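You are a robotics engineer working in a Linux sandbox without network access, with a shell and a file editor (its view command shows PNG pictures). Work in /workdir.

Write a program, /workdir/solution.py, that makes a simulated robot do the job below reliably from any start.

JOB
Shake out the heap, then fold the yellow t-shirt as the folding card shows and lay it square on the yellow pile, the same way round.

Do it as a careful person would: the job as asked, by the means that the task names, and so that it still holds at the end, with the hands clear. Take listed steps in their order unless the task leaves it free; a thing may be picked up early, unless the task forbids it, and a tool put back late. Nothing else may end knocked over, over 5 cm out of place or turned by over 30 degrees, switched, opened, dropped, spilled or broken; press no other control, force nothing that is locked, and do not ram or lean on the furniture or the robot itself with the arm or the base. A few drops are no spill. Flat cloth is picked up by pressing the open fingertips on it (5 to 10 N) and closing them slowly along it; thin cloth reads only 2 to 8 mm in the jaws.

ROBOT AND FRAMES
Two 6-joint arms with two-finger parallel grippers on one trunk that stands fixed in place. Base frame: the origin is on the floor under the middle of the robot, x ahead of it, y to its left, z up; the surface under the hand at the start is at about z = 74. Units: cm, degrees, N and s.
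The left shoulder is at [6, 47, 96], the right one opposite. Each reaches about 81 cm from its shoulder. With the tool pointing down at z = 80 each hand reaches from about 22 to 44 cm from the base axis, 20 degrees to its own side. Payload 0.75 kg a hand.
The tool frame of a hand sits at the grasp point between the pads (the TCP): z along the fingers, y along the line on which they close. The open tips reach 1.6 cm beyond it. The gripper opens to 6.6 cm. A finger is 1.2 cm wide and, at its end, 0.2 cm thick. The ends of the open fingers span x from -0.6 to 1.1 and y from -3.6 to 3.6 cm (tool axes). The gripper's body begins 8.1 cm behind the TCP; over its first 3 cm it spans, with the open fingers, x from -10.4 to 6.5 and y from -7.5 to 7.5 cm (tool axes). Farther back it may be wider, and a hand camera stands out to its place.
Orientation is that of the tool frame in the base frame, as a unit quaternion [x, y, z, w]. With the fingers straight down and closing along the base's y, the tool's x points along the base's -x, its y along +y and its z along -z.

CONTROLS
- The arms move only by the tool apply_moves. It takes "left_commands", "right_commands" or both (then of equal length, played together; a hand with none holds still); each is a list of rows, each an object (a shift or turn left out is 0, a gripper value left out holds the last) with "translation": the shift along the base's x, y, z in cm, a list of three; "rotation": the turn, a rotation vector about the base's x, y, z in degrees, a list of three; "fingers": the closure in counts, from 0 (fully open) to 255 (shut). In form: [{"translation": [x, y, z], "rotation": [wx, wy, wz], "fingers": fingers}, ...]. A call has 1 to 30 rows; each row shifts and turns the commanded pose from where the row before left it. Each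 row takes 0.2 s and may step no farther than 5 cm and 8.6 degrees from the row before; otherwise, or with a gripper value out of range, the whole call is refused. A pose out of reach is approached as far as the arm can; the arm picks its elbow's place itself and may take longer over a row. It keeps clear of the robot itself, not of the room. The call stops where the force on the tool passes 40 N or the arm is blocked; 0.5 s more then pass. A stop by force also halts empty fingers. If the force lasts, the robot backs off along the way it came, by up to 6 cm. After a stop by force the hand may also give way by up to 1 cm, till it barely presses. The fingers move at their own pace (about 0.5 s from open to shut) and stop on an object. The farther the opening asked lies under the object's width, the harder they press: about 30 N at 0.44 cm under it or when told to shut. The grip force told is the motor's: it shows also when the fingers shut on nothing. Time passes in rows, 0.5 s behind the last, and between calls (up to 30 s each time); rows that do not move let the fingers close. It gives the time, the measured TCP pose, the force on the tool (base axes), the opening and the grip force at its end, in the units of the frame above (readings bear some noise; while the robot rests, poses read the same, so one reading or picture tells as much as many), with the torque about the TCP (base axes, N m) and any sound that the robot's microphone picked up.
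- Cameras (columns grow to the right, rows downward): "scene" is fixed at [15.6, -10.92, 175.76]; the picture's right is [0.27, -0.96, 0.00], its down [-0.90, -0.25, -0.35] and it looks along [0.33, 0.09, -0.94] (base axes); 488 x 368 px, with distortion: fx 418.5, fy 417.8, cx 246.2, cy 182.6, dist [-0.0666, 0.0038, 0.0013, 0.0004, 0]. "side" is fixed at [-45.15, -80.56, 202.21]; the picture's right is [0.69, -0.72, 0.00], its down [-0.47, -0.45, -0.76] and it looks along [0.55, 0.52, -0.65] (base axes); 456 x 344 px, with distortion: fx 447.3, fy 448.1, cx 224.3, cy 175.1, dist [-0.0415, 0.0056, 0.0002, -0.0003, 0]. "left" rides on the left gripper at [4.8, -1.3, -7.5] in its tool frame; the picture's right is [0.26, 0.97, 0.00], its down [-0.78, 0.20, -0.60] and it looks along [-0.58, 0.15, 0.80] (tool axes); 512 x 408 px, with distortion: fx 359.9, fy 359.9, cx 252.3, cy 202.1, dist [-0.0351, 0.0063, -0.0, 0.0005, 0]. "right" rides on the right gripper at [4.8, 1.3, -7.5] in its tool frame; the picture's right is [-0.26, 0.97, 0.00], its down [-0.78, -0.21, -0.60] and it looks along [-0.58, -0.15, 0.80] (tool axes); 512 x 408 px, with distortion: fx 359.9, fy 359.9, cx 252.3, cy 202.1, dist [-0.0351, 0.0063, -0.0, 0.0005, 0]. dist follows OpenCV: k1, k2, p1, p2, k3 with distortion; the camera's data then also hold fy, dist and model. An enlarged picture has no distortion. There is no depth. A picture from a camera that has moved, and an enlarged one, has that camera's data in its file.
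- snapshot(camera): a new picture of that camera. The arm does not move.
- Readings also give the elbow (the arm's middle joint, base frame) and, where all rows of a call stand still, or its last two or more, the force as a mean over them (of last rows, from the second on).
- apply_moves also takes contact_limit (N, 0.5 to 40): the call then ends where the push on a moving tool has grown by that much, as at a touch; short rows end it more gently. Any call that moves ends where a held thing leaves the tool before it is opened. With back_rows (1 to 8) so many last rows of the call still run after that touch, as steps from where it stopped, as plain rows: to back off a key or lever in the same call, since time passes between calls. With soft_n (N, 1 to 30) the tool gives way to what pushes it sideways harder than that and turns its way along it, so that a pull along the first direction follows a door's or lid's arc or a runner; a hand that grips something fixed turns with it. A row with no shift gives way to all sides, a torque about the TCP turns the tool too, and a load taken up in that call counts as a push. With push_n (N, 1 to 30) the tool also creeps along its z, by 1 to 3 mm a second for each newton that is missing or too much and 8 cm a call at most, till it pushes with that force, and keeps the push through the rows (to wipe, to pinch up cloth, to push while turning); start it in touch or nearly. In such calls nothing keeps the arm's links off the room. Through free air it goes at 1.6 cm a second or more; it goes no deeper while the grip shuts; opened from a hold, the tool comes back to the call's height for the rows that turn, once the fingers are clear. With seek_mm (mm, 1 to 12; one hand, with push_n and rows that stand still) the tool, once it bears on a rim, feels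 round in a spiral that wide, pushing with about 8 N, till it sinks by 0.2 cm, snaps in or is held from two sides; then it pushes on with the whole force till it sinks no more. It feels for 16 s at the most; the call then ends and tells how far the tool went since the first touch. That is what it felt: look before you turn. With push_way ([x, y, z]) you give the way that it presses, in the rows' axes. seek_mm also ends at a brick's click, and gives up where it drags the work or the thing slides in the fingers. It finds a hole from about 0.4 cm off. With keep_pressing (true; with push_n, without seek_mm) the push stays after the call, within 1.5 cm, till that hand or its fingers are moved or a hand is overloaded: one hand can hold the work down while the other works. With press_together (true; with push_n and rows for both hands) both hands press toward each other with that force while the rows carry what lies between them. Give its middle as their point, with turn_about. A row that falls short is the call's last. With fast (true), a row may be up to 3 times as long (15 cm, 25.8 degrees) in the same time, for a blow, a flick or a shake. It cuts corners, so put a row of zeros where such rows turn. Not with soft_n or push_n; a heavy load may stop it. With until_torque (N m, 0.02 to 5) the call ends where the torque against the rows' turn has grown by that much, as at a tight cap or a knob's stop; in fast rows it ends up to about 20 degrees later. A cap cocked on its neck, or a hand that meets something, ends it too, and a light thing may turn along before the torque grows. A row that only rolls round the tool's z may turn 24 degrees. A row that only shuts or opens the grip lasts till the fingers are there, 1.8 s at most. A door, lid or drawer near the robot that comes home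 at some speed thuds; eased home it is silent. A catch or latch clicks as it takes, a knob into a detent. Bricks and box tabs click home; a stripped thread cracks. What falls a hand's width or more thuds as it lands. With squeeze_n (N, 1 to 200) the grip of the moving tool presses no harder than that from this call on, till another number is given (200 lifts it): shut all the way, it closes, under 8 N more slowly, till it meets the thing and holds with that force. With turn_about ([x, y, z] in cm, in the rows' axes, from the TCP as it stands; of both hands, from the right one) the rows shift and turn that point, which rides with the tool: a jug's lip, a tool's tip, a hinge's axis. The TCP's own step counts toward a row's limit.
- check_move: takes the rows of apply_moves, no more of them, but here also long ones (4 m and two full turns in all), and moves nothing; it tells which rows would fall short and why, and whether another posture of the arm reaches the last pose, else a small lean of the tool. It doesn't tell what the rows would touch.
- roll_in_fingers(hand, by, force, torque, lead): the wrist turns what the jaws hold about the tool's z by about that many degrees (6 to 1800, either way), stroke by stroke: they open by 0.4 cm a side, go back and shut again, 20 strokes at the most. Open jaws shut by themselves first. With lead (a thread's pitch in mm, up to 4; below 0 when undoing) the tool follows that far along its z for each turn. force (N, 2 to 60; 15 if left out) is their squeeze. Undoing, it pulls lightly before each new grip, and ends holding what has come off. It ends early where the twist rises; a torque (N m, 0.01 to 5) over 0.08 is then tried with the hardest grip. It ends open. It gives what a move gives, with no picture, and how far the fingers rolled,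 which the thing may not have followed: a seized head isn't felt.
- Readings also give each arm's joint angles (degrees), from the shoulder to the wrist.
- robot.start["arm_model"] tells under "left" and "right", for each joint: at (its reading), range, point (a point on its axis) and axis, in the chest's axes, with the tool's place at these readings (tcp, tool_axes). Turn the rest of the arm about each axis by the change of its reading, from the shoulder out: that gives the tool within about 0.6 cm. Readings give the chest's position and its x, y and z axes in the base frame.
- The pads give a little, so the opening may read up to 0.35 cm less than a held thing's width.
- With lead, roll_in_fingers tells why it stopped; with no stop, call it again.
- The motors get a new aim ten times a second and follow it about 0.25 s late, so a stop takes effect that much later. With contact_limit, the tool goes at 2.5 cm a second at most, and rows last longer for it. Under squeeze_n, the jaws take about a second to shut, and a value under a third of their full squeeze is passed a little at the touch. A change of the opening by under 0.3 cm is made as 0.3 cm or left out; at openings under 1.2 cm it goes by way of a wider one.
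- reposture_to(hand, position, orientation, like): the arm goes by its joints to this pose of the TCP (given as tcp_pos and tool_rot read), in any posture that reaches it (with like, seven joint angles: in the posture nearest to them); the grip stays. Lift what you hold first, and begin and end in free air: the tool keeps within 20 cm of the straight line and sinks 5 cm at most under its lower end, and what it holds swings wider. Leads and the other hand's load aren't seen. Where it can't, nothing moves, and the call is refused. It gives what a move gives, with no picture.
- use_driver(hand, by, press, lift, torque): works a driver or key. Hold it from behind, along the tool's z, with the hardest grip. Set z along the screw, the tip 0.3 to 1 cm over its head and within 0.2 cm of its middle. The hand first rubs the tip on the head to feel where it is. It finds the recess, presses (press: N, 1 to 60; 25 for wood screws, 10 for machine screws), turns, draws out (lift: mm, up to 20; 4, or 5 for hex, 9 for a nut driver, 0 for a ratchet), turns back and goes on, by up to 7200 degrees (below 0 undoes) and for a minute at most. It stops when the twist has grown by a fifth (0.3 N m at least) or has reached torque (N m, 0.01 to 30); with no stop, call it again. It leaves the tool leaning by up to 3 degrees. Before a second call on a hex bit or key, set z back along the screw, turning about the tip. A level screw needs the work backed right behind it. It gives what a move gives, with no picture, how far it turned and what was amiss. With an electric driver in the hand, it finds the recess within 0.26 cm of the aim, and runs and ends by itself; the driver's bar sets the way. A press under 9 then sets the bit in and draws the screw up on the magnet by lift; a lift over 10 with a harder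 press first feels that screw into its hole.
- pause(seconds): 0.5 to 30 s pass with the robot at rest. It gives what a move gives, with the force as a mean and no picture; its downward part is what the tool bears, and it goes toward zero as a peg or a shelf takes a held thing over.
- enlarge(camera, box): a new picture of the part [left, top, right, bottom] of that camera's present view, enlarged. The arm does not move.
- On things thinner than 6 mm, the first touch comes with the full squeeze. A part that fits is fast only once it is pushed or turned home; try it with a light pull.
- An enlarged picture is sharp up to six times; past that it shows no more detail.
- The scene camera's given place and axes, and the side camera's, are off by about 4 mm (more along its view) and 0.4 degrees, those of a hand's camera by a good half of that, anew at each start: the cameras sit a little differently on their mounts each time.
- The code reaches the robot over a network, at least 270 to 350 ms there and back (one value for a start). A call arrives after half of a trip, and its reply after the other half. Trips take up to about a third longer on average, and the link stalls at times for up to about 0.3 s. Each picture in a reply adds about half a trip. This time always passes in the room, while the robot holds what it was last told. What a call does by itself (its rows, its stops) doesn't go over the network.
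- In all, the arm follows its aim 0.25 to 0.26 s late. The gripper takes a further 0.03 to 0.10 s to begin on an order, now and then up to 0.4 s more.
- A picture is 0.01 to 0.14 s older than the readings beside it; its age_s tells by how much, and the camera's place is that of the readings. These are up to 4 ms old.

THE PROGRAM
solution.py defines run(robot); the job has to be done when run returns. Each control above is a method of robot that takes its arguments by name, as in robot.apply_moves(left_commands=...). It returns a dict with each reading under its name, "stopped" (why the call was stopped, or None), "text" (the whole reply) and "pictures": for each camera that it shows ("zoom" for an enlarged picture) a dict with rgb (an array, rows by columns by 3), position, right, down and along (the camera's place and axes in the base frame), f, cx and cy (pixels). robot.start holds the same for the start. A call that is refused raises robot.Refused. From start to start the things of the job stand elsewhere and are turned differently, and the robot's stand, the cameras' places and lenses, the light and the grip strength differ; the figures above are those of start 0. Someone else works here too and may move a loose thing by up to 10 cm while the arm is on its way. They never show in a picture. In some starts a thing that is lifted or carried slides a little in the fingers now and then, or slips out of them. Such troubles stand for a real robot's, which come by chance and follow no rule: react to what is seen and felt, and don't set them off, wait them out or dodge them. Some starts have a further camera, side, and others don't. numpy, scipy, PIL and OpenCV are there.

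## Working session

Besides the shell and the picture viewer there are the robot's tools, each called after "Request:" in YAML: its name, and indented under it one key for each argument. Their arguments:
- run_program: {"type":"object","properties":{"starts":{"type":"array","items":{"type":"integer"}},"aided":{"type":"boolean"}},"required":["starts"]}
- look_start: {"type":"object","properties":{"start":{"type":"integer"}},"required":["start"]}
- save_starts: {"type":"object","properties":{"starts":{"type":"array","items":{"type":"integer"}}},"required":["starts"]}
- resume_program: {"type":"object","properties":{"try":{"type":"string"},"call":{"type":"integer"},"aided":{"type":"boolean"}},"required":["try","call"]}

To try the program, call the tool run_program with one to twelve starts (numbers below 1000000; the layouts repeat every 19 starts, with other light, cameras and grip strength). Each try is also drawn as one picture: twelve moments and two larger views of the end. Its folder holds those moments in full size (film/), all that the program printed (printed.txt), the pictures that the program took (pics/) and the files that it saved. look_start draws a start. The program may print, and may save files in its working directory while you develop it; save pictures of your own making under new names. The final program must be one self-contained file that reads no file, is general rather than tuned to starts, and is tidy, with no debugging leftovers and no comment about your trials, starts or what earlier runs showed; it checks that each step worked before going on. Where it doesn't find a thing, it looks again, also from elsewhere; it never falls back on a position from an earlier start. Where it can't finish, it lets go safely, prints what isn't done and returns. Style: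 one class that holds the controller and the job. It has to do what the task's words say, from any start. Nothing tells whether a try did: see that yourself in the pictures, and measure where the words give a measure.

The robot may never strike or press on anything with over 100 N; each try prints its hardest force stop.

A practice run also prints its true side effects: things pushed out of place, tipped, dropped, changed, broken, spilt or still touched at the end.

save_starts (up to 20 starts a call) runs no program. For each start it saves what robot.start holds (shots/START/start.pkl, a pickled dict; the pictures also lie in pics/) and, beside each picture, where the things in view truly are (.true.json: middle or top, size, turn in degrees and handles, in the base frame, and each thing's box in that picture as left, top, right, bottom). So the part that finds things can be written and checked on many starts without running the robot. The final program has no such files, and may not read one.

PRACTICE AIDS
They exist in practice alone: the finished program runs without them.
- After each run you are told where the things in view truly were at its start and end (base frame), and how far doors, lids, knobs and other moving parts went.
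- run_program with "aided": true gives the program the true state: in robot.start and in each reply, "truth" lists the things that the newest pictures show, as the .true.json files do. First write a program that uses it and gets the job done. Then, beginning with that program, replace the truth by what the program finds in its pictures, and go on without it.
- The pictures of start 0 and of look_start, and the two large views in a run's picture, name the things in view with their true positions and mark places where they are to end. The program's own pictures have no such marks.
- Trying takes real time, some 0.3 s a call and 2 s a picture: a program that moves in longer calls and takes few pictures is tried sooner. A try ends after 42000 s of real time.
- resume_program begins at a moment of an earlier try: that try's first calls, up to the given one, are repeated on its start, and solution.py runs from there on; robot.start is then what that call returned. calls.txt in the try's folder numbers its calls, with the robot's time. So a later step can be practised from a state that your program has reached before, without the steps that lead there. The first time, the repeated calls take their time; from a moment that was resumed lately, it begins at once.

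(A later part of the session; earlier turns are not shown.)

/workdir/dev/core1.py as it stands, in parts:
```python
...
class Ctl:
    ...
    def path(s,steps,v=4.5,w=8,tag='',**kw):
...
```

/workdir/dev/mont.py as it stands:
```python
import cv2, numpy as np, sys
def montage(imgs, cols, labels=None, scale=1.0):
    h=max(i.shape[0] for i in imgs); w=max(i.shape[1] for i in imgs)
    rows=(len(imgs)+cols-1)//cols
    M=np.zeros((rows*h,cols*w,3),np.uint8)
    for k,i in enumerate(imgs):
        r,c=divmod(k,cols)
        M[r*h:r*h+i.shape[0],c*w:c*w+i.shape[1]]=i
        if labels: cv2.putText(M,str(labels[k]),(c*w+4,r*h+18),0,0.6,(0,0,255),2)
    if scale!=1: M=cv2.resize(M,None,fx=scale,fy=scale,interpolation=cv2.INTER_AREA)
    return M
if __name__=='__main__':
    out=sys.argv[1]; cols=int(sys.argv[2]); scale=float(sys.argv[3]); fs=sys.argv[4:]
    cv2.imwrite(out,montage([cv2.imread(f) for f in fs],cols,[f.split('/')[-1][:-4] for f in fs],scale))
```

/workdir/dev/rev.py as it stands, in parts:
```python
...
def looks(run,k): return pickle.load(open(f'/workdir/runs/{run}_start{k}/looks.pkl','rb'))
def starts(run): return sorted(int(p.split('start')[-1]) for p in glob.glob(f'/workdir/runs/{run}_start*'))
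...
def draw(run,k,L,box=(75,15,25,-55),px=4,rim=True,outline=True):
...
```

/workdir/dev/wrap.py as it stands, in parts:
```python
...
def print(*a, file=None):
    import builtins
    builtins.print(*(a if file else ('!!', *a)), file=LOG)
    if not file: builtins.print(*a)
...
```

Request:
run_program:
  starts: [7,43,50,47,42,54,39,46,49,55,41,56]
  aided: true

```text
start 7: the program ran to its end; ended at 432 s after 197 calls; force stops 0; side effects: club tee is still touched; picture: runs/042_start7/film.png
truly, at the start (base frame, cm): yellow t-shirt middle [44.1, 7.4, 77.5], its own corners (two of the hem, then the upper outer ends) [[46.2, 1.2, 74.1], [41.8, 6.6, 74.1], [45.7, 17.9, 74.1], [48.1, 9.6, 74.1]], the middle of its top edge [46.4, 8.8, 81.6], 17% lying open; folded yellow t-shirt middle [52.7, 39.7, 77.1], turned -100.0 degrees; folded yellow t-shirt middle [53.7, 39.2, 75.0], turned -102.0 degrees; malachite box middle [38.5, -37.6, 75.7], turned -96.0 degrees
truly, at the end (base frame, cm): yellow t-shirt middle [52.2, 10.5, 75.4], its own corners (two of the hem, then the upper outer ends) [[50.6, 32.1, 78.3], [59.8, 27.1, 75.4], [56.5, 6.1, 74.7], [32.9, 6.6, 76.5]], the middle of its top edge [53.2, -6.7, 75.1], 62% lying open; folded yellow t-shirt middle [52.1, 39.3, 77.1], turned -99.0 degrees; folded yellow t-shirt middle [53.2, 38.9, 75.0], turned -102.0 degrees; folding card middle [87.1, 34.4, 88.5], turned -85.0 degrees; malachite box middle [38.5, -37.6, 75.7], turned -96.0 degrees; azurite box middle [47.7, -37.6, 75.7], turned -83.0 degrees
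truly, parts that move: brown carton left bottom flap turns from 90 (shut) to 0 (open) degrees: 0 at the start, 0 to 0 on the way, 0 at the end; brown carton front bottom flap turns from 90 (shut) to 0 (open) degrees: 0 at the start, 0 to 0 on the way, 0 at the end; brown carton back bottom flap turns from 90 (shut) to 0 (open) degrees: 0 at the start, 0 to 0 on the way, 0 at the end; brown carton left wall turns from 90 (shut) to 0 (open) degrees: 2 at the start, 2 to 2 on the way, 2 at the end; brown carton back wall turns from 90 (shut) to 0 (open) degrees: 178 at the start, 178 to 178 on the way, 178 at the end; brown carton left top flap turns from 90 (shut) to 0 (open) degrees: 0 at the start, 0 to 0 on the way, 0 at the end
A step went wrong: the shirt does not lie open.
A step went wrong: the shirt does not lie open.
A step went wrong: a part of the shirt is out of reach.

start 43: the program ran to its end; ended at 463 s after 212 calls; force stops 0; side effects: club tee is still touched; picture: runs/042_start43/film.png
truly, at the start (base frame, cm): yellow t-shirt middle [41.0, 1.0, 77.5], its own corners (two of the hem, then the upper outer ends) [[45.1, -4.0, 74.1], [39.1, -0.5, 74.1], [38.9, 11.4, 74.1], [44.0, 4.5, 74.1]], the middle of its top edge [42.6, 3.2, 81.6], 17% lying open; malachite box middle [33.5, -42.6, 75.7], turned -96.0 degrees; folded yellow t-shirt middle [46.2, 42.4, 77.1], turned -90.0 degrees; azurite box middle [42.7, -42.6, 75.7], turned -83.0 degrees
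truly, at the end (base frame, cm): yellow t-shirt middle [32.3, 3.2, 75.5], its own corners (two of the hem, then the upper outer ends) [[31.1, 28.9, 77.1], [43.3, 19.3, 74.2], [36.0, -18.4, 74.1], [45.2, 2.7, 74.1]], the middle of its top edge [28.7, -16.4, 75.8], 35% lying open; folded yellow t-shirt middle [46.2, 42.4, 77.1], turned -90.0 degrees; folded yellow t-shirt middle [47.1, 42.7, 75.0], turned -92.0 degrees; malachite box middle [33.5, -42.6, 75.7], turned -96.0 degrees; azurite box middle [42.7, -42.6, 75.7], turned -83.0 degrees; amethyst box middle [33.5, -52.8, 75.7], turned -85.0 degrees; pyrite box middle [42.7, -52.8, 75.7], turned -93.0 degrees; label feeder middle [58.6, -48.0, 77.7], turned -90.0 degrees
truly, parts that move: brown carton left bottom flap turns from 90 (shut) to 0 (open) degrees: 0 at the start, 0 to 0 on the way, 0 at the end; brown carton front bottom flap turns from 90 (shut) to 0 (open) degrees: 0 at the start, 0 to 0 on the way, 0 at the end; brown carton left wall turns from 90 (shut) to 0 (open) degrees: 2 at the start, 2 to 2 on the way, 2 at the end; brown carton back bottom flap turns from 90 (shut) to 0 (open) degrees: 0 at the start, 0 to 0 on the way, 0 at the end; brown carton back wall turns from 90 (shut) to 0 (open) degrees: 178 at the start, 178 to 178 on the way, 178 at the end; brown carton left top flap turns from 90 (shut) to 0 (open) degrees: 0 at the start, 0 to 0 on the way, 0 at the end; brown carton front top flap turns from 90 (shut) to 0 (open) degrees: 0 at the start, 0 to 0 on the way, 0 at the end
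A step went wrong: a part of the shirt is out of reach.
A step went wrong: the shirt does not lie open.
A step went wrong: the shirt does not lie open.

start 50: the program ran to its end; ended at 456 s after 200 calls; force stops 0; side effects: club tee is still touched; picture: runs/042_start50/film.png
truly, at the start (base frame, cm): yellow t-shirt middle [43.2, 12.0, 77.5], its own corners (two of the hem, then the upper outer ends) [[46.9, 6.6, 74.1], [41.2, 10.6, 74.1], [42.0, 22.5, 74.1], [46.5, 15.2, 74.1]], the middle of its top edge [45.0, 14.0, 81.6], 17% lying open; folded yellow t-shirt middle [39.4, 39.2, 77.1], turned -90.0 degrees; folded yellow t-shirt middle [40.3, 39.5, 75.0], turned -93.0 degrees; folding card middle [70.9, 28.2, 88.5], turned -97.0 degrees; malachite box middle [28.5, -37.6, 75.7], turned -96.0 degrees
truly, at the end (base frame, cm): yellow t-shirt middle [40.5, -9.2, 112.1], its own corners (two of the hem, then the upper outer ends) [[35.5, -11.4, 85.9], [41.5, -15.2, 102.9], [43.9, -16.1, 140.0], [40.9, -4.1, 90.8]], the middle of its top edge [46.8, -15.8, 115.0], 11% lying open; folded yellow t-shirt middle [38.0, 39.4, 77.1], turned -81.0 degrees; folded yellow t-shirt middle [39.2, 39.8, 75.0], turned -84.0 degrees
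truly, parts that move: brown carton left bottom flap turns from 90 (shut) to 0 (open) degrees: 0 at the start, 0 to 0 on the way, 0 at the end; brown carton front bottom flap turns from 90 (shut) to 0 (open) degrees: 0 at the start, 0 to 0 on the way, 0 at the end; brown carton left wall turns from 90 (shut) to 0 (open) degrees: 2 at the start, 2 to 2 on the way, 2 at the end; brown carton back bottom flap turns from 90 (shut) to 0 (open) degrees: 0 at the start, 0 to 0 on the way, 0 at the end; brown carton back wall turns from 90 (shut) to 0 (open) degrees: 178 at the start, 178 to 178 on the way, 178 at the end; brown carton left top flap turns from 90 (shut) to 0 (open) degrees: 0 at the start, 0 to 0 on the way, 0 at the end; brown carton front top flap turns from 90 (shut) to 0 (open) degrees: 0 at the start, 0 to 0 on the way, 0 at the end; brown carton back top flap turns from 90 (shut) to 0 (open) degrees: 0 at the start, 0 to 0 on the way, 0 at the end
A step went wrong: the shirt does not lie smooth and face up on the pile.
A step went wrong: the shirt does not lie open.

start 47: the program ran to its end; ended at 478 s after 197 calls; force stops 0; side effects: club pile was pushed out of place; club tee is still touched; picture: runs/042_start47/film.png
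truly, at the start (base frame, cm): yellow t-shirt middle [48.5, -10.9, 77.5], its own corners (two of the hem, then the upper outer ends) [[50.7, -17.1, 74.1], [46.2, -11.8, 74.1], [50.0, -0.4, 74.1], [52.5, -8.7, 74.1]], the middle of its top edge [50.7, -9.4, 81.6], 17% lying open; azurite box middle [47.7, -57.6, 75.7], turned -83.0 degrees; malachite box middle [38.5, -57.6, 75.7], turned -96.0 degrees; folded yellow t-shirt middle [50.2, 18.7, 77.1], turned -83.0 degrees; folded yellow t-shirt middle [51.4, 19.7, 75.0], turned -86.0 degrees; label feeder middle [63.6, -63.0, 77.7], turned -90.0 degrees; pyrite box middle [47.7, -67.8, 75.7], turned -93.0 degrees; amethyst box middle [38.5, -67.8, 75.7], turned -85.0 degrees
truly, at the end (base frame, cm): yellow t-shirt middle [41.4, -19.7, 76.9], its own corners (two of the hem, then the upper outer ends) [[42.4, -9.1, 77.2], [43.5, 5.0, 75.3], [36.6, -4.0, 74.1], [45.8, -40.9, 88.3]], the middle of its top edge [51.0, -26.6, 74.2], 42% lying open; folded yellow t-shirt middle [39.3, 23.4, 75.0], turned -90.0 degrees; folded yellow t-shirt middle [37.9, 24.5, 77.1], turned -88.0 degrees; azurite box middle [47.7, -57.6, 75.7], turned -83.0 degrees; malachite box middle [38.5, -57.6, 75.7], turned -96.0 degrees; pyrite box middle [47.7, -67.8, 75.7], turned -93.0 degrees; amethyst box middle [38.5, -67.8, 75.7], turned -85.0 degrees; label feeder middle [63.6, -63.0, 77.7], turned -90.0 degrees; folding card middle [84.0, 1.8, 88.5], turned -83.0 degrees
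truly, parts that move: brown carton left bottom flap turns from 90 (shut) to 0 (open) degrees: 0 at the start, 0 to 0 on the way, 0 at the end; brown carton front bottom flap turns from 90 (shut) to 0 (open) degrees: 0 at the start, 0 to 0 on the way, 0 at the end; brown carton left wall turns from 90 (shut) to 0 (open) degrees: 2 at the start, 2 to 2 on the way, 2 at the end; brown carton left top flap turns from 90 (shut) to 0 (open) degrees: 0 at the start, 0 to 0 on the way, 0 at the end; brown carton front top flap turns from 90 (shut) to 0 (open) degrees: 0 at the start, 0 to 0 on the way, 0 at the end
A step went wrong: the fingers did not catch all layers.
A step went wrong: the shirt does not lie open.

start 42: the program ran to its end; ended at 447 s after 188 calls; force stops 0; side effects: club tee is still touched; picture: runs/042_start42/film.png
truly, at the start (base frame, cm): yellow t-shirt middle [39.3, -1.8, 77.5], its own corners (two of the hem, then the upper outer ends) [[40.6, -8.1, 74.1], [36.9, -2.3, 74.1], [42.3, 8.4, 74.1], [43.6, -0.1, 74.1]], the middle of its top edge [41.7, -0.6, 81.6], 17% lying open; folded yellow t-shirt middle [37.4, 36.2, 77.1], turned -85.0 degrees; folded yellow t-shirt middle [38.6, 37.1, 75.0], turned -87.0 degrees; folding card middle [67.6, 3.0, 88.5], turned -74.0 degrees
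truly, at the end (base frame, cm): yellow t-shirt middle [36.7, -18.8, 77.7], its own corners (two of the hem, then the upper outer ends) [[31.0, 6.1, 75.2], [43.9, -12.8, 74.2], [41.6, -40.1, 87.9], [34.5, -7.4, 74.1]], the middle of its top edge [40.5, -23.9, 74.2], 33% lying open; azurite box middle [37.7, -47.6, 75.7], turned -83.0 degrees; malachite box middle [28.5, -47.6, 75.7], turned -96.0 degrees; pyrite box middle [37.7, -57.8, 75.7], turned -93.0 degrees; label feeder middle [53.6, -53.0, 77.7], turned -90.0 degrees; amethyst box middle [28.5, -57.8, 75.7], turned -85.0 degrees; folded yellow t-shirt middle [37.4, 36.2, 77.1], turned -85.0 degrees; folded yellow t-shirt middle [38.6, 37.1, 75.0], turned -87.0 degrees; folding card middle [68.2, 3.1, 88.5], turned -75.0 degrees; brown carton left wall middle [38.0, -73.5, 74.8], turned to 2.0 degrees (shut 90.0, open 0.0); brown carton left top flap middle [46.0, -73.5, 74.8], turned to 0.0 degrees (shut 90.0, open 0.0); brown carton left bottom flap middle [30.0, -73.5, 74.8], turned to 0.0 degrees (shut 90.0, open 0.0); brown carton front top flap middle [46.4, -77.0, 74.2], turned to 0.0 degrees (shut 90.0, open 0.0); brown carton front bottom flap middle [29.6, -77.0, 74.2], turned to 0.0 degrees (shut 90.0, open 0.0)
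truly, parts that move: brown carton left bottom flap turns from 90 (shut) to 0 (open) degrees: 0 at the start, 0 to 0 on the way, 0 at the end; brown carton front bottom flap turns from 90 (shut) to 0 (open) degrees: 0 at the start, 0 to 0 on the way, 0 at the end; brown carton left wall turns from 90 (shut) to 0 (open) degrees: 2 at the start, 2 to 2 on the way, 2 at the end; brown carton left top flap turns from 90 (shut) to 0 (open) degrees: 0 at the start, 0 to 0 on the way, 0 at the end; brown carton front top flap turns from 90 (shut) to 0 (open) degrees: 0 at the start, 0 to 0 on the way, 0 at the end
A step went wrong: a hand did not get where it was sent.
A step went wrong: the shirt slipped from the fingers.
A step went wrong: the shirt does not lie open.

start 54: the program ran to its end; ended at 432 s after 180 calls; force stops 0; side effects: none; picture: runs/042_start54/film.png
truly, at the start (base frame, cm): yellow t-shirt middle [49.2, 9.1, 77.5], its own corners (two of the hem, then the upper outer ends) [[53.4, 4.1, 74.1], [47.3, 7.5, 74.1], [46.8, 19.4, 74.1], [52.1, 12.6, 74.1]], the middle of its top edge [50.8, 11.3, 81.6], 17% lying open; folded yellow t-shirt middle [44.1, 31.8, 77.1], turned -83.0 degrees; folded yellow t-shirt middle [45.3, 32.7, 75.0], turned -86.0 degrees; malachite box middle [33.5, -42.6, 75.7], turned -96.0 degrees; azurite box middle [42.7, -42.6, 75.7], turned -83.0 degrees
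truly, at the end (base frame, cm): yellow t-shirt middle [41.0, -13.6, 74.5], its own corners (two of the hem, then the upper outer ends) [[54.6, 11.6, 74.3], [36.6, 9.1, 75.0], [41.9, -26.0, 74.6], [63.7, -26.2, 74.6]], the middle of its top edge [36.2, -34.3, 74.2], 73% lying open; malachite box middle [33.5, -42.6, 75.7], turned -96.0 degrees; azurite box middle [42.7, -42.6, 75.7], turned -83.0 degrees; amethyst box middle [33.5, -52.8, 75.7], turned -85.0 degrees; folded yellow t-shirt middle [44.1, 31.8, 77.1], turned -83.0 degrees; pyrite box middle [42.7, -52.8, 75.7], turned -93.0 degrees; folded yellow t-shirt middle [45.3, 32.7, 75.0], turned -86.0 degrees; label feeder middle [58.6, -48.0, 77.7], turned -90.0 degrees; folding card middle [73.7, 20.7, 88.5], turned -101.0 degrees; brown carton left bottom flap middle [35.0, -68.5, 74.8], turned to 0.0 degrees (shut 90.0, open 0.0); brown carton left wall middle [43.0, -68.5, 74.8], turned to 2.0 degrees (shut 90.0, open 0.0); brown carton front bottom flap middle [34.6, -72.0, 74.2], turned to 0.0 degrees (shut 90.0, open 0.0); brown carton left top flap middle [51.0, -68.5, 74.8], turned to 0.0 degrees (shut 90.0, open 0.0)
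truly, parts that move: brown carton left bottom flap turns from 90 (shut) to 0 (open) degrees: 0 at the start, 0 to 0 on the way, 0 at the end; brown carton front bottom flap turns from 90 (shut) to 0 (open) degrees: 0 at the start, 0 to 0 on the way, 0 at the end; brown carton left wall turns from 90 (shut) to 0 (open) degrees: 2 at the start, 2 to 2 on the way, 2 at the end; brown carton back bottom flap turns from 90 (shut) to 0 (open) degrees: 0 at the start, 0 to 0 on the way, 0 at the end; brown carton back wall turns from 90 (shut) to 0 (open) degrees: 178 at the start, 178 to 178 on the way, 178 at the end; brown carton left top flap turns from 90 (shut) to 0 (open) degrees: 0 at the start, 0 to 0 on the way, 0 at the end
A step went wrong: the shirt stays rumpled.
A step went wrong: the shirt does not lie open.

start 39: the program ran to its end; ended at 407 s after 178 calls; force stops 0; side effects: club tee is still touched; picture: runs/042_start39/film.png
truly, at the start (base frame, cm): yellow t-shirt middle [46.6, -0.7, 77.5], its own corners (two of the hem, then the upper outer ends) [[51.2, -5.3, 74.1], [44.9, -2.4, 74.1], [43.4, 9.5, 74.1], [49.2, 3.1, 74.1]], the middle of its top edge [48.0, 1.6, 81.6], 17% lying open; folded yellow t-shirt middle [46.7, 21.5, 77.1], turned -80.0 degrees; folded yellow t-shirt middle [47.8, 22.8, 75.0], turned -83.0 degrees; malachite box middle [33.5, -52.6, 75.7], turned -96.0 degrees; azurite box middle [42.7, -52.6, 75.7], turned -83.0 degrees
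truly, at the end (base frame, cm): yellow t-shirt middle [39.3, -17.4, 73.6], its own corners (two of the hem, then the upper outer ends) [[24.1, 7.8, 72.6], [54.0, 4.4, 75.2], [64.8, -31.3, 74.5], [20.7, -25.1, 63.1]], the middle of its top edge [39.6, -32.7, 76.3], 79% lying open; azurite box middle [42.7, -52.6, 75.7], turned -83.0 degrees; folded yellow t-shirt middle [46.5, 26.8, 75.0], turned -79.0 degrees; folded yellow t-shirt middle [45.0, 26.6, 77.1], turned -76.0 degrees; malachite box middle [33.5, -52.6, 75.7], turned -96.0 degrees; label feeder middle [58.6, -58.0, 77.7], turned -90.0 degrees; folding card middle [75.6, 23.5, 88.5], turned -104.0 degrees; amethyst box middle [33.5, -62.8, 75.7], turned -85.0 degrees; brown carton left top flap middle [51.0, -78.5, 74.8], turned to 0.0 degrees (shut 90.0, open 0.0)
truly, parts that move: brown carton left top flap turns from 90 (shut) to 0 (open) degrees: 0 at the start, 0 to 0 on the way, 0 at the end; brown carton front top flap turns from 90 (shut) to 0 (open) degrees: 0 at the start, 0 to 0 on the way, 0 at the end
A step went wrong: the shirt does not lie open.
A step went wrong: the shirt slipped from the fingers.
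A step went wrong: a hand did not get where it was sent.

start 46: the program ran to its end; ended at 461 s after 209 calls; force stops 0; side effects: club tee is still touched; picture: runs/042_start46/film.png
truly, at the start (base frame, cm): yellow t-shirt middle [35.3, -5.7, 77.5], its own corners (two of the hem, then the upper outer ends) [[36.0, -12.1, 74.1], [32.9, -5.9, 74.1], [39.3, 4.2, 74.1], [39.7, -4.4, 74.1]], the middle of its top edge [37.8, -4.7, 81.6], 17% lying open; folded yellow t-shirt middle [44.0, 32.8, 77.1], turned -76.0 degrees; azurite box middle [37.7, -47.6, 75.7], turned -83.0 degrees; malachite box middle [28.5, -47.6, 75.7], turned -96.0 degrees; folded yellow t-shirt middle [45.1, 34.1, 75.0], turned -79.0 degrees
truly, at the end (base frame, cm): yellow t-shirt middle [26.9, -9.6, 75.6], its own corners (two of the hem, then the upper outer ends) [[28.7, -32.9, 74.7], [37.2, -26.1, 74.2], [33.6, 1.0, 74.1], [30.5, -6.9, 74.1]], the middle of its top edge [23.5, 5.5, 74.7], 42% lying open; folded yellow t-shirt middle [44.5, 32.5, 75.0], turned -75.0 degrees; folded yellow t-shirt middle [44.1, 32.5, 77.1], turned -72.0 degrees; malachite box middle [28.5, -47.6, 75.7], turned -96.0 degrees; label feeder middle [53.6, -53.0, 77.7], turned -90.0 degrees; amethyst box middle [28.5, -57.8, 75.7], turned -85.0 degrees; fossil leaflet middle [49.9, 25.5, 53.3], turned -90.0 degrees
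truly, parts that move: brown carton left bottom flap turns from 90 (shut) to 0 (open) degrees: 0 at the start, 0 to 0 on the way, 0 at the end; brown carton front bottom flap turns from 90 (shut) to 0 (open) degrees: 0 at the start, 0 to 0 on the way, 0 at the end; brown carton left wall turns from 90 (shut) to 0 (open) degrees: 2 at the start, 2 to 2 on the way, 2 at the end; brown carton back bottom flap turns from 90 (shut) to 0 (open) degrees: 0 at the start, 0 to 0 on the way, 0 at the end; brown carton back wall turns from 90 (shut) to 0 (open) degrees: 178 at the start, 178 to 178 on the way, 178 at the end
A step went wrong: the shirt does not lie open.

start 49: the program ran to its end; ended at 435 s after 183 calls; force stops 0; side effects: club tee is still touched; picture: runs/042_start49/film.png
truly, at the start (base frame, cm): yellow t-shirt middle [46.3, -10.3, 77.5], its own corners (two of the hem, then the upper outer ends) [[48.3, -16.5, 74.1], [44.0, -11.0, 74.1], [48.2, 0.2, 74.1], [50.4, -8.1, 74.1]], the middle of its top edge [48.6, -8.8, 81.6], 17% lying open; folded yellow t-shirt middle [44.8, 21.5, 77.1], turned -81.0 degrees; folded yellow t-shirt middle [46.0, 22.7, 75.0], turned -84.0 degrees; folding card middle [76.3, 7.4, 88.5], turned -70.0 degrees
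truly, at the end (base frame, cm): yellow t-shirt middle [34.5, -18.6, 75.5], its own corners (two of the hem, then the upper outer ends) [[53.9, -36.7, 74.2], [54.4, -2.5, 74.7], [32.0, 6.3, 77.5], [32.5, -39.3, 76.7]], the middle of its top edge [31.8, -18.5, 74.6], 57% lying open; folded yellow t-shirt middle [43.0, 24.7, 77.1], turned -84.0 degrees; malachite box middle [33.5, -62.6, 75.7], turned -96.0 degrees; folded yellow t-shirt middle [44.8, 24.8, 75.0], turned -87.0 degrees; azurite box middle [42.7, -62.6, 75.7], turned -83.0 degrees; pyrite box middle [42.7, -72.8, 75.7], turned -93.0 degrees; label feeder middle [58.6, -68.0, 77.7], turned -90.0 degrees
A step went wrong: the fingers did not catch all layers.
A step went wrong: the shirt does not lie open.

start 55: the program ran to its end; ended at 459 s after 210 calls; force stops 0; side effects: none; picture: runs/042_start55/film.png
truly, at the start (base frame, cm): yellow t-shirt middle [39.3, -3.4, 77.5], its own corners (two of the hem, then the upper outer ends) [[41.0, -9.7, 74.1], [36.9, -4.1, 74.1], [41.8, 6.9, 74.1], [43.5, -1.5, 74.1]], the middle of its top edge [41.7, -2.1, 81.6], 17% lying open; folded yellow t-shirt middle [38.4, 34.9, 77.1], turned -100.0 degrees; folded yellow t-shirt middle [39.4, 34.5, 75.0], turned -103.0 degrees; folding card middle [69.3, 21.8, 88.5], turned -77.0 degrees
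truly, at the end (base frame, cm): yellow t-shirt middle [36.4, 35.8, 79.6], its own corners (two of the hem, then the upper outer ends) [[47.8, 37.5, 78.7], [46.6, 30.4, 79.7], [35.6, 37.8, 78.6], [36.5, 32.3, 79.1]], the middle of its top edge [46.9, 34.4, 78.7], 26% lying open; amethyst box middle [28.5, -57.8, 75.7], turned -85.0 degrees; brown carton left bottom flap middle [30.0, -73.5, 74.8], turned to 0.0 degrees (shut 90.0, open 0.0); brown carton front bottom flap middle [29.6, -77.0, 74.2], turned to 0.0 degrees (shut 90.0, open 0.0); pyrite box middle [37.7, -57.8, 75.7], turned -93.0 degrees; malachite box middle [28.5, -47.6, 75.7], turned -96.0 degrees; brown carton left wall middle [38.0, -73.5, 74.8], turned to 2.0 degrees (shut 90.0, open 0.0); brown carton middle [38.0, -77.0, 74.2], turned -90.0 degrees; azurite box middle [37.7, -47.6, 75.7], turned -83.0 degrees; brown carton back bottom flap middle [29.6, -91.0, 75.1], turned to 0.0 degrees (shut 90.0, open 0.0); brown carton left top flap middle [46.0, -73.5, 74.8], turned to 0.0 degrees (shut 90.0, open 0.0); folded yellow t-shirt middle [37.5, 34.6, 77.1], turned -92.0 degrees; brown carton front top flap middle [46.4, -77.0, 74.2], turned to 0.0 degrees (shut 90.0, open 0.0); brown carton back wall middle [38.0, -91.0, 75.1], turned to 178.0 degrees (shut 90.0, open 0.0); folded yellow t-shirt middle [38.4, 34.5, 75.0], turned -94.0 degrees
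truly, parts that move: brown carton left bottom flap turns from 90 (shut) to 0 (open) degrees: 0 at the start, 0 to 0 on the way, 0 at the end; brown carton front bottom flap turns from 90 (shut) to 0 (open) degrees: 0 at the start, 0 to 0 on the way, 0 at the end; brown carton left wall turns from 90 (shut) to 0 (open) degrees: 2 at the start, 2 to 2 on the way, 2 at the end; brown carton back bottom flap turns from 90 (shut) to 0 (open) degrees: 0 at the start, 0 to 0 on the way, 0 at the end; brown carton left top flap turns from 90 (shut) to 0 (open) degrees: 0 at the start, 0 to 0 on the way, 0 at the end; brown carton back wall turns from 90 (shut) to 0 (open) degrees: 178 at the start, 178 to 178 on the way, 178 at the end; brown carton front top flap turns from 90 (shut) to 0 (open) degrees: 0 at the start, 0 to 0 on the way, 0 at the end
A step went wrong: the shirt does not lie open.

start 41: the program ran to its end; ended at 466 s after 237 calls; force stops 0; side effects: club tee is still touched; picture: runs/042_start41/film.png
truly, at the start (base frame, cm): yellow t-shirt middle [44.9, -8.3, 77.5], its own corners (two of the hem, then the upper outer ends) [[47.4, -14.3, 74.1], [42.6, -9.3, 74.1], [45.9, 2.2, 74.1], [48.8, -5.9, 74.1]], the middle of its top edge [47.1, -6.7, 81.6], 17% lying open; folded yellow t-shirt middle [40.7, 22.7, 77.1], turned -85.0 degrees; folded yellow t-shirt middle [41.9, 23.6, 75.0], turned -87.0 degrees
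truly, at the end (base frame, cm): yellow t-shirt middle [35.8, -21.8, 77.4], its own corners (two of the hem, then the upper outer ends) [[43.6, -12.8, 76.9], [39.3, 2.1, 74.3], [27.1, -5.1, 74.4], [41.5, -41.8, 88.9]], the middle of its top edge [39.9, -28.2, 74.2], 33% lying open; azurite box middle [42.7, -52.6, 75.7], turned -83.0 degrees; folded yellow t-shirt middle [39.6, 24.7, 77.1], turned -79.0 degrees; folded yellow t-shirt middle [41.0, 25.3, 75.0], turned -81.0 degrees; pyrite box middle [42.7, -62.8, 75.7], turned -93.0 degrees; label feeder middle [58.6, -58.0, 77.7], turned -90.0 degrees
truly, parts that move: brown carton left bottom flap turns from 90 (shut) to 0 (open) degrees: 0 at the start, 0 to 0 on the way, 0 at the end; brown carton front bottom flap turns from 90 (shut) to 0 (open) degrees: 0 at the start, 0 to 0 on the way, 0 at the end; brown carton left top flap turns from 90 (shut) to 0 (open) degrees: 0 at the start, 0 to 0 on the way, 0 at the end; brown carton back bottom flap turns from 90 (shut) to 0 (open) degrees: 0 at the start, 0 to 0 on the way, 0 at the end
A step went wrong: the shirt does not lie open.

start 56: the program ran to its end; ended at 384 s after 177 calls; force stops 0; side effects: none; picture: runs/042_start56/film.png
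truly, at the start (base frame, cm): yellow t-shirt middle [39.7, 5.2, 77.5], its own corners (two of the hem, then the upper outer ends) [[42.9, -0.4, 74.1], [37.6, 4.0, 74.1], [39.4, 15.9, 74.1], [43.2, 8.1, 74.1]], the middle of its top edge [41.7, 7.1, 81.6], 17% lying open; folded yellow t-shirt middle [47.5, 33.4, 77.1], turned -112.0 degrees; folded yellow t-shirt middle [48.5, 33.7, 75.0], turned -115.0 degrees; malachite box middle [33.5, -42.6, 75.7], turned -96.0 degrees; azurite box middle [42.7, -42.6, 75.7], turned -83.0 degrees
truly, at the end (base frame, cm): yellow t-shirt middle [46.4, 34.3, 79.5], its own corners (two of the hem, then the upper outer ends) [[56.8, 35.5, 78.8], [57.7, 25.1, 79.0], [49.2, 36.2, 78.6], [45.8, 30.2, 80.7]], the middle of its top edge [57.3, 30.7, 78.9], 26% lying open; brown carton left bottom flap middle [35.0, -68.5, 74.8], turned to 0.0 degrees (shut 90.0, open 0.0); brown carton front bottom flap middle [34.6, -72.0, 74.2], turned to 0.0 degrees (shut 90.0, open 0.0); amethyst box middle [33.5, -52.8, 75.7], turned -85.0 degrees; brown carton left wall middle [43.0, -68.5, 74.8], turned to 2.0 degrees (shut 90.0, open 0.0); brown carton back bottom flap middle [34.6, -86.0, 75.1], turned to 0.0 degrees (shut 90.0, open 0.0); brown carton middle [43.0, -72.0, 74.2], turned -90.0 degrees; pyrite box middle [42.7, -52.8, 75.7], turned -93.0 degrees; malachite box middle [33.5, -42.6, 75.7], turned -96.0 degrees; brown carton back wall middle [43.0, -86.0, 75.1], turned to 178.0 degrees (shut 90.0, open 0.0); brown carton left top flap middle [51.0, -68.5, 74.8], turned to 0.0 degrees (shut 90.0, open 0.0); azurite box middle [42.7, -42.6, 75.7], turned -83.0 degrees; brown carton front top flap middle [51.4, -72.0, 74.2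], turned to 0.0 degrees (shut 90.0, open 0.0)
truly, parts that move: brown carton left bottom flap turns from 90 (shut) to 0 (open) degrees: 0 at the start, 0 to 0 on the way, 0 at the end; brown carton front bottom flap turns from 90 (shut) to 0 (open) degrees: 0 at the start, 0 to 0 on the way, 0 at the end; brown carton left wall turns from 90 (shut) to 0 (open) degrees: 2 at the start, 2 to 2 on the way, 2 at the end; brown carton back bottom flap turns from 90 (shut) to 0 (open) degrees: 0 at the start, 0 to 0 on the way, 0 at the end; brown carton back wall turns from 90 (shut) to 0 (open) degrees: 178 at the start, 178 to 178 on the way, 178 at the end; brown carton left top flap turns from 90 (shut) to 0 (open) degrees: 0 at the start, 0 to 0 on the way, 0 at the end; brown carton front top flap turns from 90 (shut) to 0 (open) degrees: 0 at the start, 0 to 0 on the way, 0 at the end
A step went wrong: the shirt does not lie open.
```

```bash
cd /workdir; cat > tmp/sum.py <<'EOF'
import sys,re,glob
run=sys.argv[1]
short={'take_loose_corner':'L','hang_and_trail':'T','hang_and_drape':'D','spread_out':'S','turn_over':'F','fold_far_side':'far','fold_hem':'hem','stack':'stack','clear_pile':'clear','lay_aside':'aside'}
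for k in sorted(int(p.split('start')[-1]) for p in glob.glob(f'/workdir/runs/{run}_start*')):
    out=[]
    for l in open(f'/workdir/runs/{run}_start{k}/log.txt'):
        w=l.split()
        if l.startswith('==') and w[1] in short: out.append(short[w[1]])
        elif l.startswith('  ready'): out[-1]+='+' if w[1]=='True' else '-'
        elif l.startswith('  widths'): out.append('('+re.search(r'\[(.*?)\]',l).group(1).replace(' ','')+')')
        elif l.startswith('  push'): out.append('p')
        elif l.startswith('!! A step'): out.append('!!'+l.split(':')[1].strip()+'\n     ')
        elif l.startswith('## DONE'): out.append(l.strip()+'\n     ')
        elif l.startswith('!!') and 'EXPECT' not in l: out.append(l.strip())
    print(k,f'[{k%19}]',' '.join(out))
EOF
python tmp/sum.py 042
```

```text
7 [7] L (0.62) aside (0.59) T T (0.66) D (0.56) S F !!the shirt does not lie open.
      L (0.57) T T (0.27) D (0.71) S F !!the shirt does not lie open.
      L (0.31) T !!a part of the shirt is out of reach.
      aside L (0.0) (0.53) T T (0.21) D (0.18) S !! TIME UP
39 [1] L (0.23) T (0.32) D (0.29) S p F !!the shirt does not lie open.
      L (0.55) T (0.36) D (0.23) T (0.15) D !!the shirt slipped from the fingers.
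      aside L (0.59) T T !!a hand did not get where it was sent.
      aside L (0.21) T (0.61) D (0.36) T (0.4) D (0.32) S F (0.23,0.25) !! TIME UP
41 [3] L (0.76) T (0.47) D (0.29) S p F (0.22,0.25)+ F (0.22,0.43)+ far (0.25,0.29) hem (0.36,0.36) p stack (0.65,0.76) ## DONE wall 3267 pile off 2.4
      clear (0.61) aside L (0.29) T T (0.43) D (0.43) S p F !!the shirt does not lie open.
      L (0.29) T !! TIME UP
42 [4] L (0.61) T (0.29) D (0.32) S F (0.32,0.24)- F (0.2,0.26)+ far (0.31,0.37) hem (0.85,0.27) !!a hand did not get where it was sent.
      L (0.36) T (0.58) D (0.2) S !!the shirt slipped from the fingers.
      aside L (0.27) T (0.0) (0.7) D (0.32) S F !!the shirt does not lie open.
      L (0.31) T (0.19) D !! TIME UP
43 [5] L (0.68) T (0.64) D (0.29) S F (0.22,0.2)+ F (0.35,0.29)+ far (0.44,0.33) hem !!a part of the shirt is out of reach.
      L (0.33) T (0.33) D (0.29) S F !!the shirt does not lie open.
      L (0.7) T (0.24) D (0.31) S F !!the shirt does not lie open.
      L (0.33) T (0.64) D !! TIME UP
46 [8] L (0.53) T (0.28) D (0.31) S F (0.22,0.22)+ F (0.31,0.25)+ far (0.28,0.4) hem (0.47,0.34) p p stack (0.78,0.74) p p ## DONE wall 2938 pile off 1.4
      clear (0.65) aside L (0.43) T (0.43) D (0.22) S F !!the shirt does not lie open.
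      L (0.34) T (0.15) D (0.25) S !! TIME UP
47 [9] L (0.72) T (0.61) D (0.34) S p F (0.46,0.27)- F (0.3,0.27)+ F (0.23,0.3)+ F (0.42,0.27)+ far (0.0,0.34) (0.49) hem (0.87,0.49) p stack (0.34,0.87) !!the fingers did not catch all layers.
      aside L (0.42) T (0.61) D (0.34) S F !!the shirt does not lie open.
      L (0.34) T !! TIME UP
49 [11] L (0.67) T (0.22) D (0.31) S p F (0.38,0.24)+ F (0.24,0.48)+ far (0.22,0.41) hem (0.38,0.65) p stack (0.43,0.82) !!the fingers did not catch all layers.
      aside L (0.84) T T (0.55) D (0.36) S p F !!the shirt does not lie open.
      L (0.36) T (0.34) D !! TIME UP
50 [12] L (0.7) aside (0.46) T (0.84) D (0.4) S F (0.53,0.22)+ F (0.24,0.29)+ far (0.24,0.4) hem (0.37,0.35) p stack (0.77,0.77) !!the shirt does not lie smooth and face up on the pile.
      clear (0.73) aside p L (0.84) T (0.66) D (0.0) (0.42) S F !!the shirt does not lie open.
      L (0.31) T !! TIME UP
54 [16] L (0.68) aside (0.76) T (0.41) D (0.32) D (0.32) S F (0.38,0.27)- F (0.35,0.27)- !!the shirt stays rumpled.
      L (0.3) T (0.78) D (0.32) S F !!the shirt does not lie open.
      L (0.51) T (0.27) D (0.32) S F (0.35,0.27) !! TIME UP
55 [17] L (0.74) T (0.33) D (0.33) S F !!the shirt does not lie open.
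      L (0.33) T (0.22) D (0.33) S F (0.37,0.18)+ F (0.41,0.33)- F (0.26,0.18)+ F (0.22,0.22)+ far (0.33,0.37) hem (0.26,0.33) (0.3) p stack (0.74,0.89) p p ## DONE wall 6673 pile off 2.2
     
56 [18] L (0.73) T (0.3) D (0.4) S F !!the shirt does not lie open.
      L (0.33) T (0.26) D (0.26) S F (0.53,0.26)+ F (0.23,0.26)+ far (0.3,0.4) hem (0.4,0.4) p stack (0.73,0.76) p ## DONE wall 6587 pile off 2.3
     
```

```bash
cd /workdir; cat > tmp/sp.py <<'EOF'
import sys; sys.path.insert(0,'/workdir/dev')
from rev import *
run=sys.argv[1]; want=sys.argv[2]; ims=[];lab=[]
for k in [int(a) for a in sys.argv[3:]] or starts(run):
    LL=looks(run,k); log=open(f'/workdir/runs/{run}_start{k}/log.txt').read()
    for i,L in enumerate(LL):
        if L['name'].endswith('spread_out'):
            after=log.split('look '+L['name'])[1].split('\n  pinch')[0]
            bad='does not lie open' in after
            if want=='all' or bad==(want=='bad'):
                j=max(j for j in range(i) if LL[j]['grips'] and 'left' in LL[j]['held'])
                for M in (LL[j],L):
                    ims.append(draw(run,k,M,px=3,rim=False)); lab.append(f"{k} {M['name'][:3]}")
cv2.imwrite('/workdir/tmp/a.png',montage(ims,8,lab,1)); print(len(ims)//2)
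EOF
python tmp/sp.py 042 bad
```

```text
14
```

View /workdir/tmp/a.png

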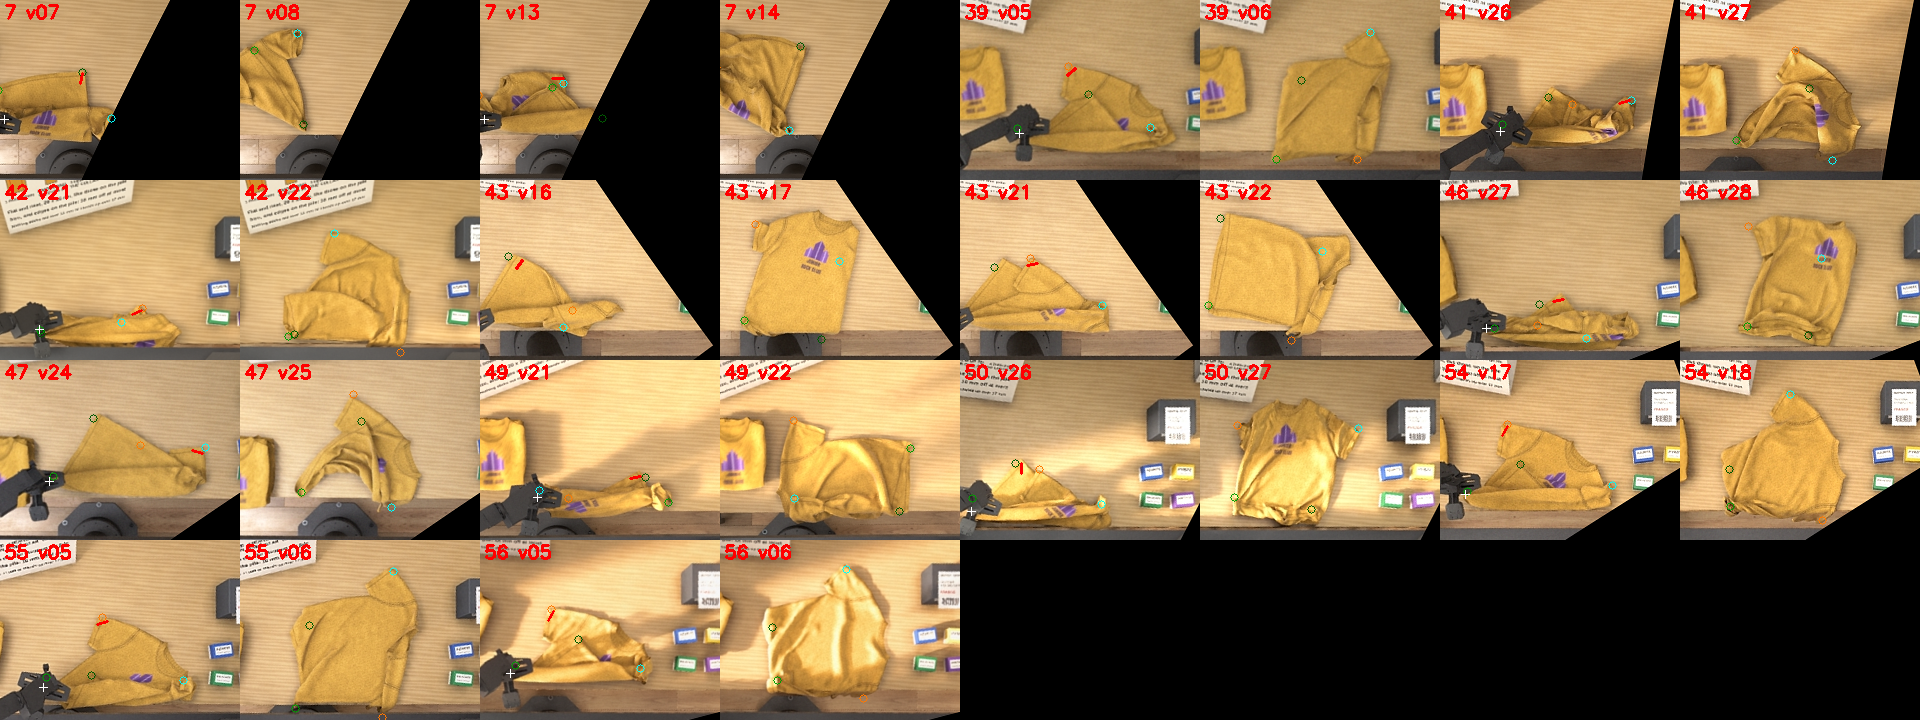

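```bash
cd /workdir; cat > tmp/l1.py <<'EOF'
import sys; sys.path.insert(0,'/workdir/dev')
from rev import *
ims=[];lab=[]
for run in sys.argv[1].split(','):
  for k in starts(run):
    LL=looks(run,k)
    for i,L in enumerate(LL):
        if L['name'].endswith('spread_out'):
            F=[]
            for M in LL[i+1:]:
                if not re.search('turn_over|make_room',M['name']): break
                if 'turn_over' in M['name'] and not M['held']: F.append(M)
            if len(F)>=2:
                for M in [L]+F[:2]:
                    ims.append(draw(run,k,M,px=2.6,rim=False,outline=False)); lab.append(f"{run[1:]}/{k} {M['name'][:3]}")
cv2.imwrite('/workdir/tmp/a.png',montage(ims,9,lab,1)); print(len(ims)//3)
EOF
python tmp/l1.py 040,041,042
```

```text
26
```

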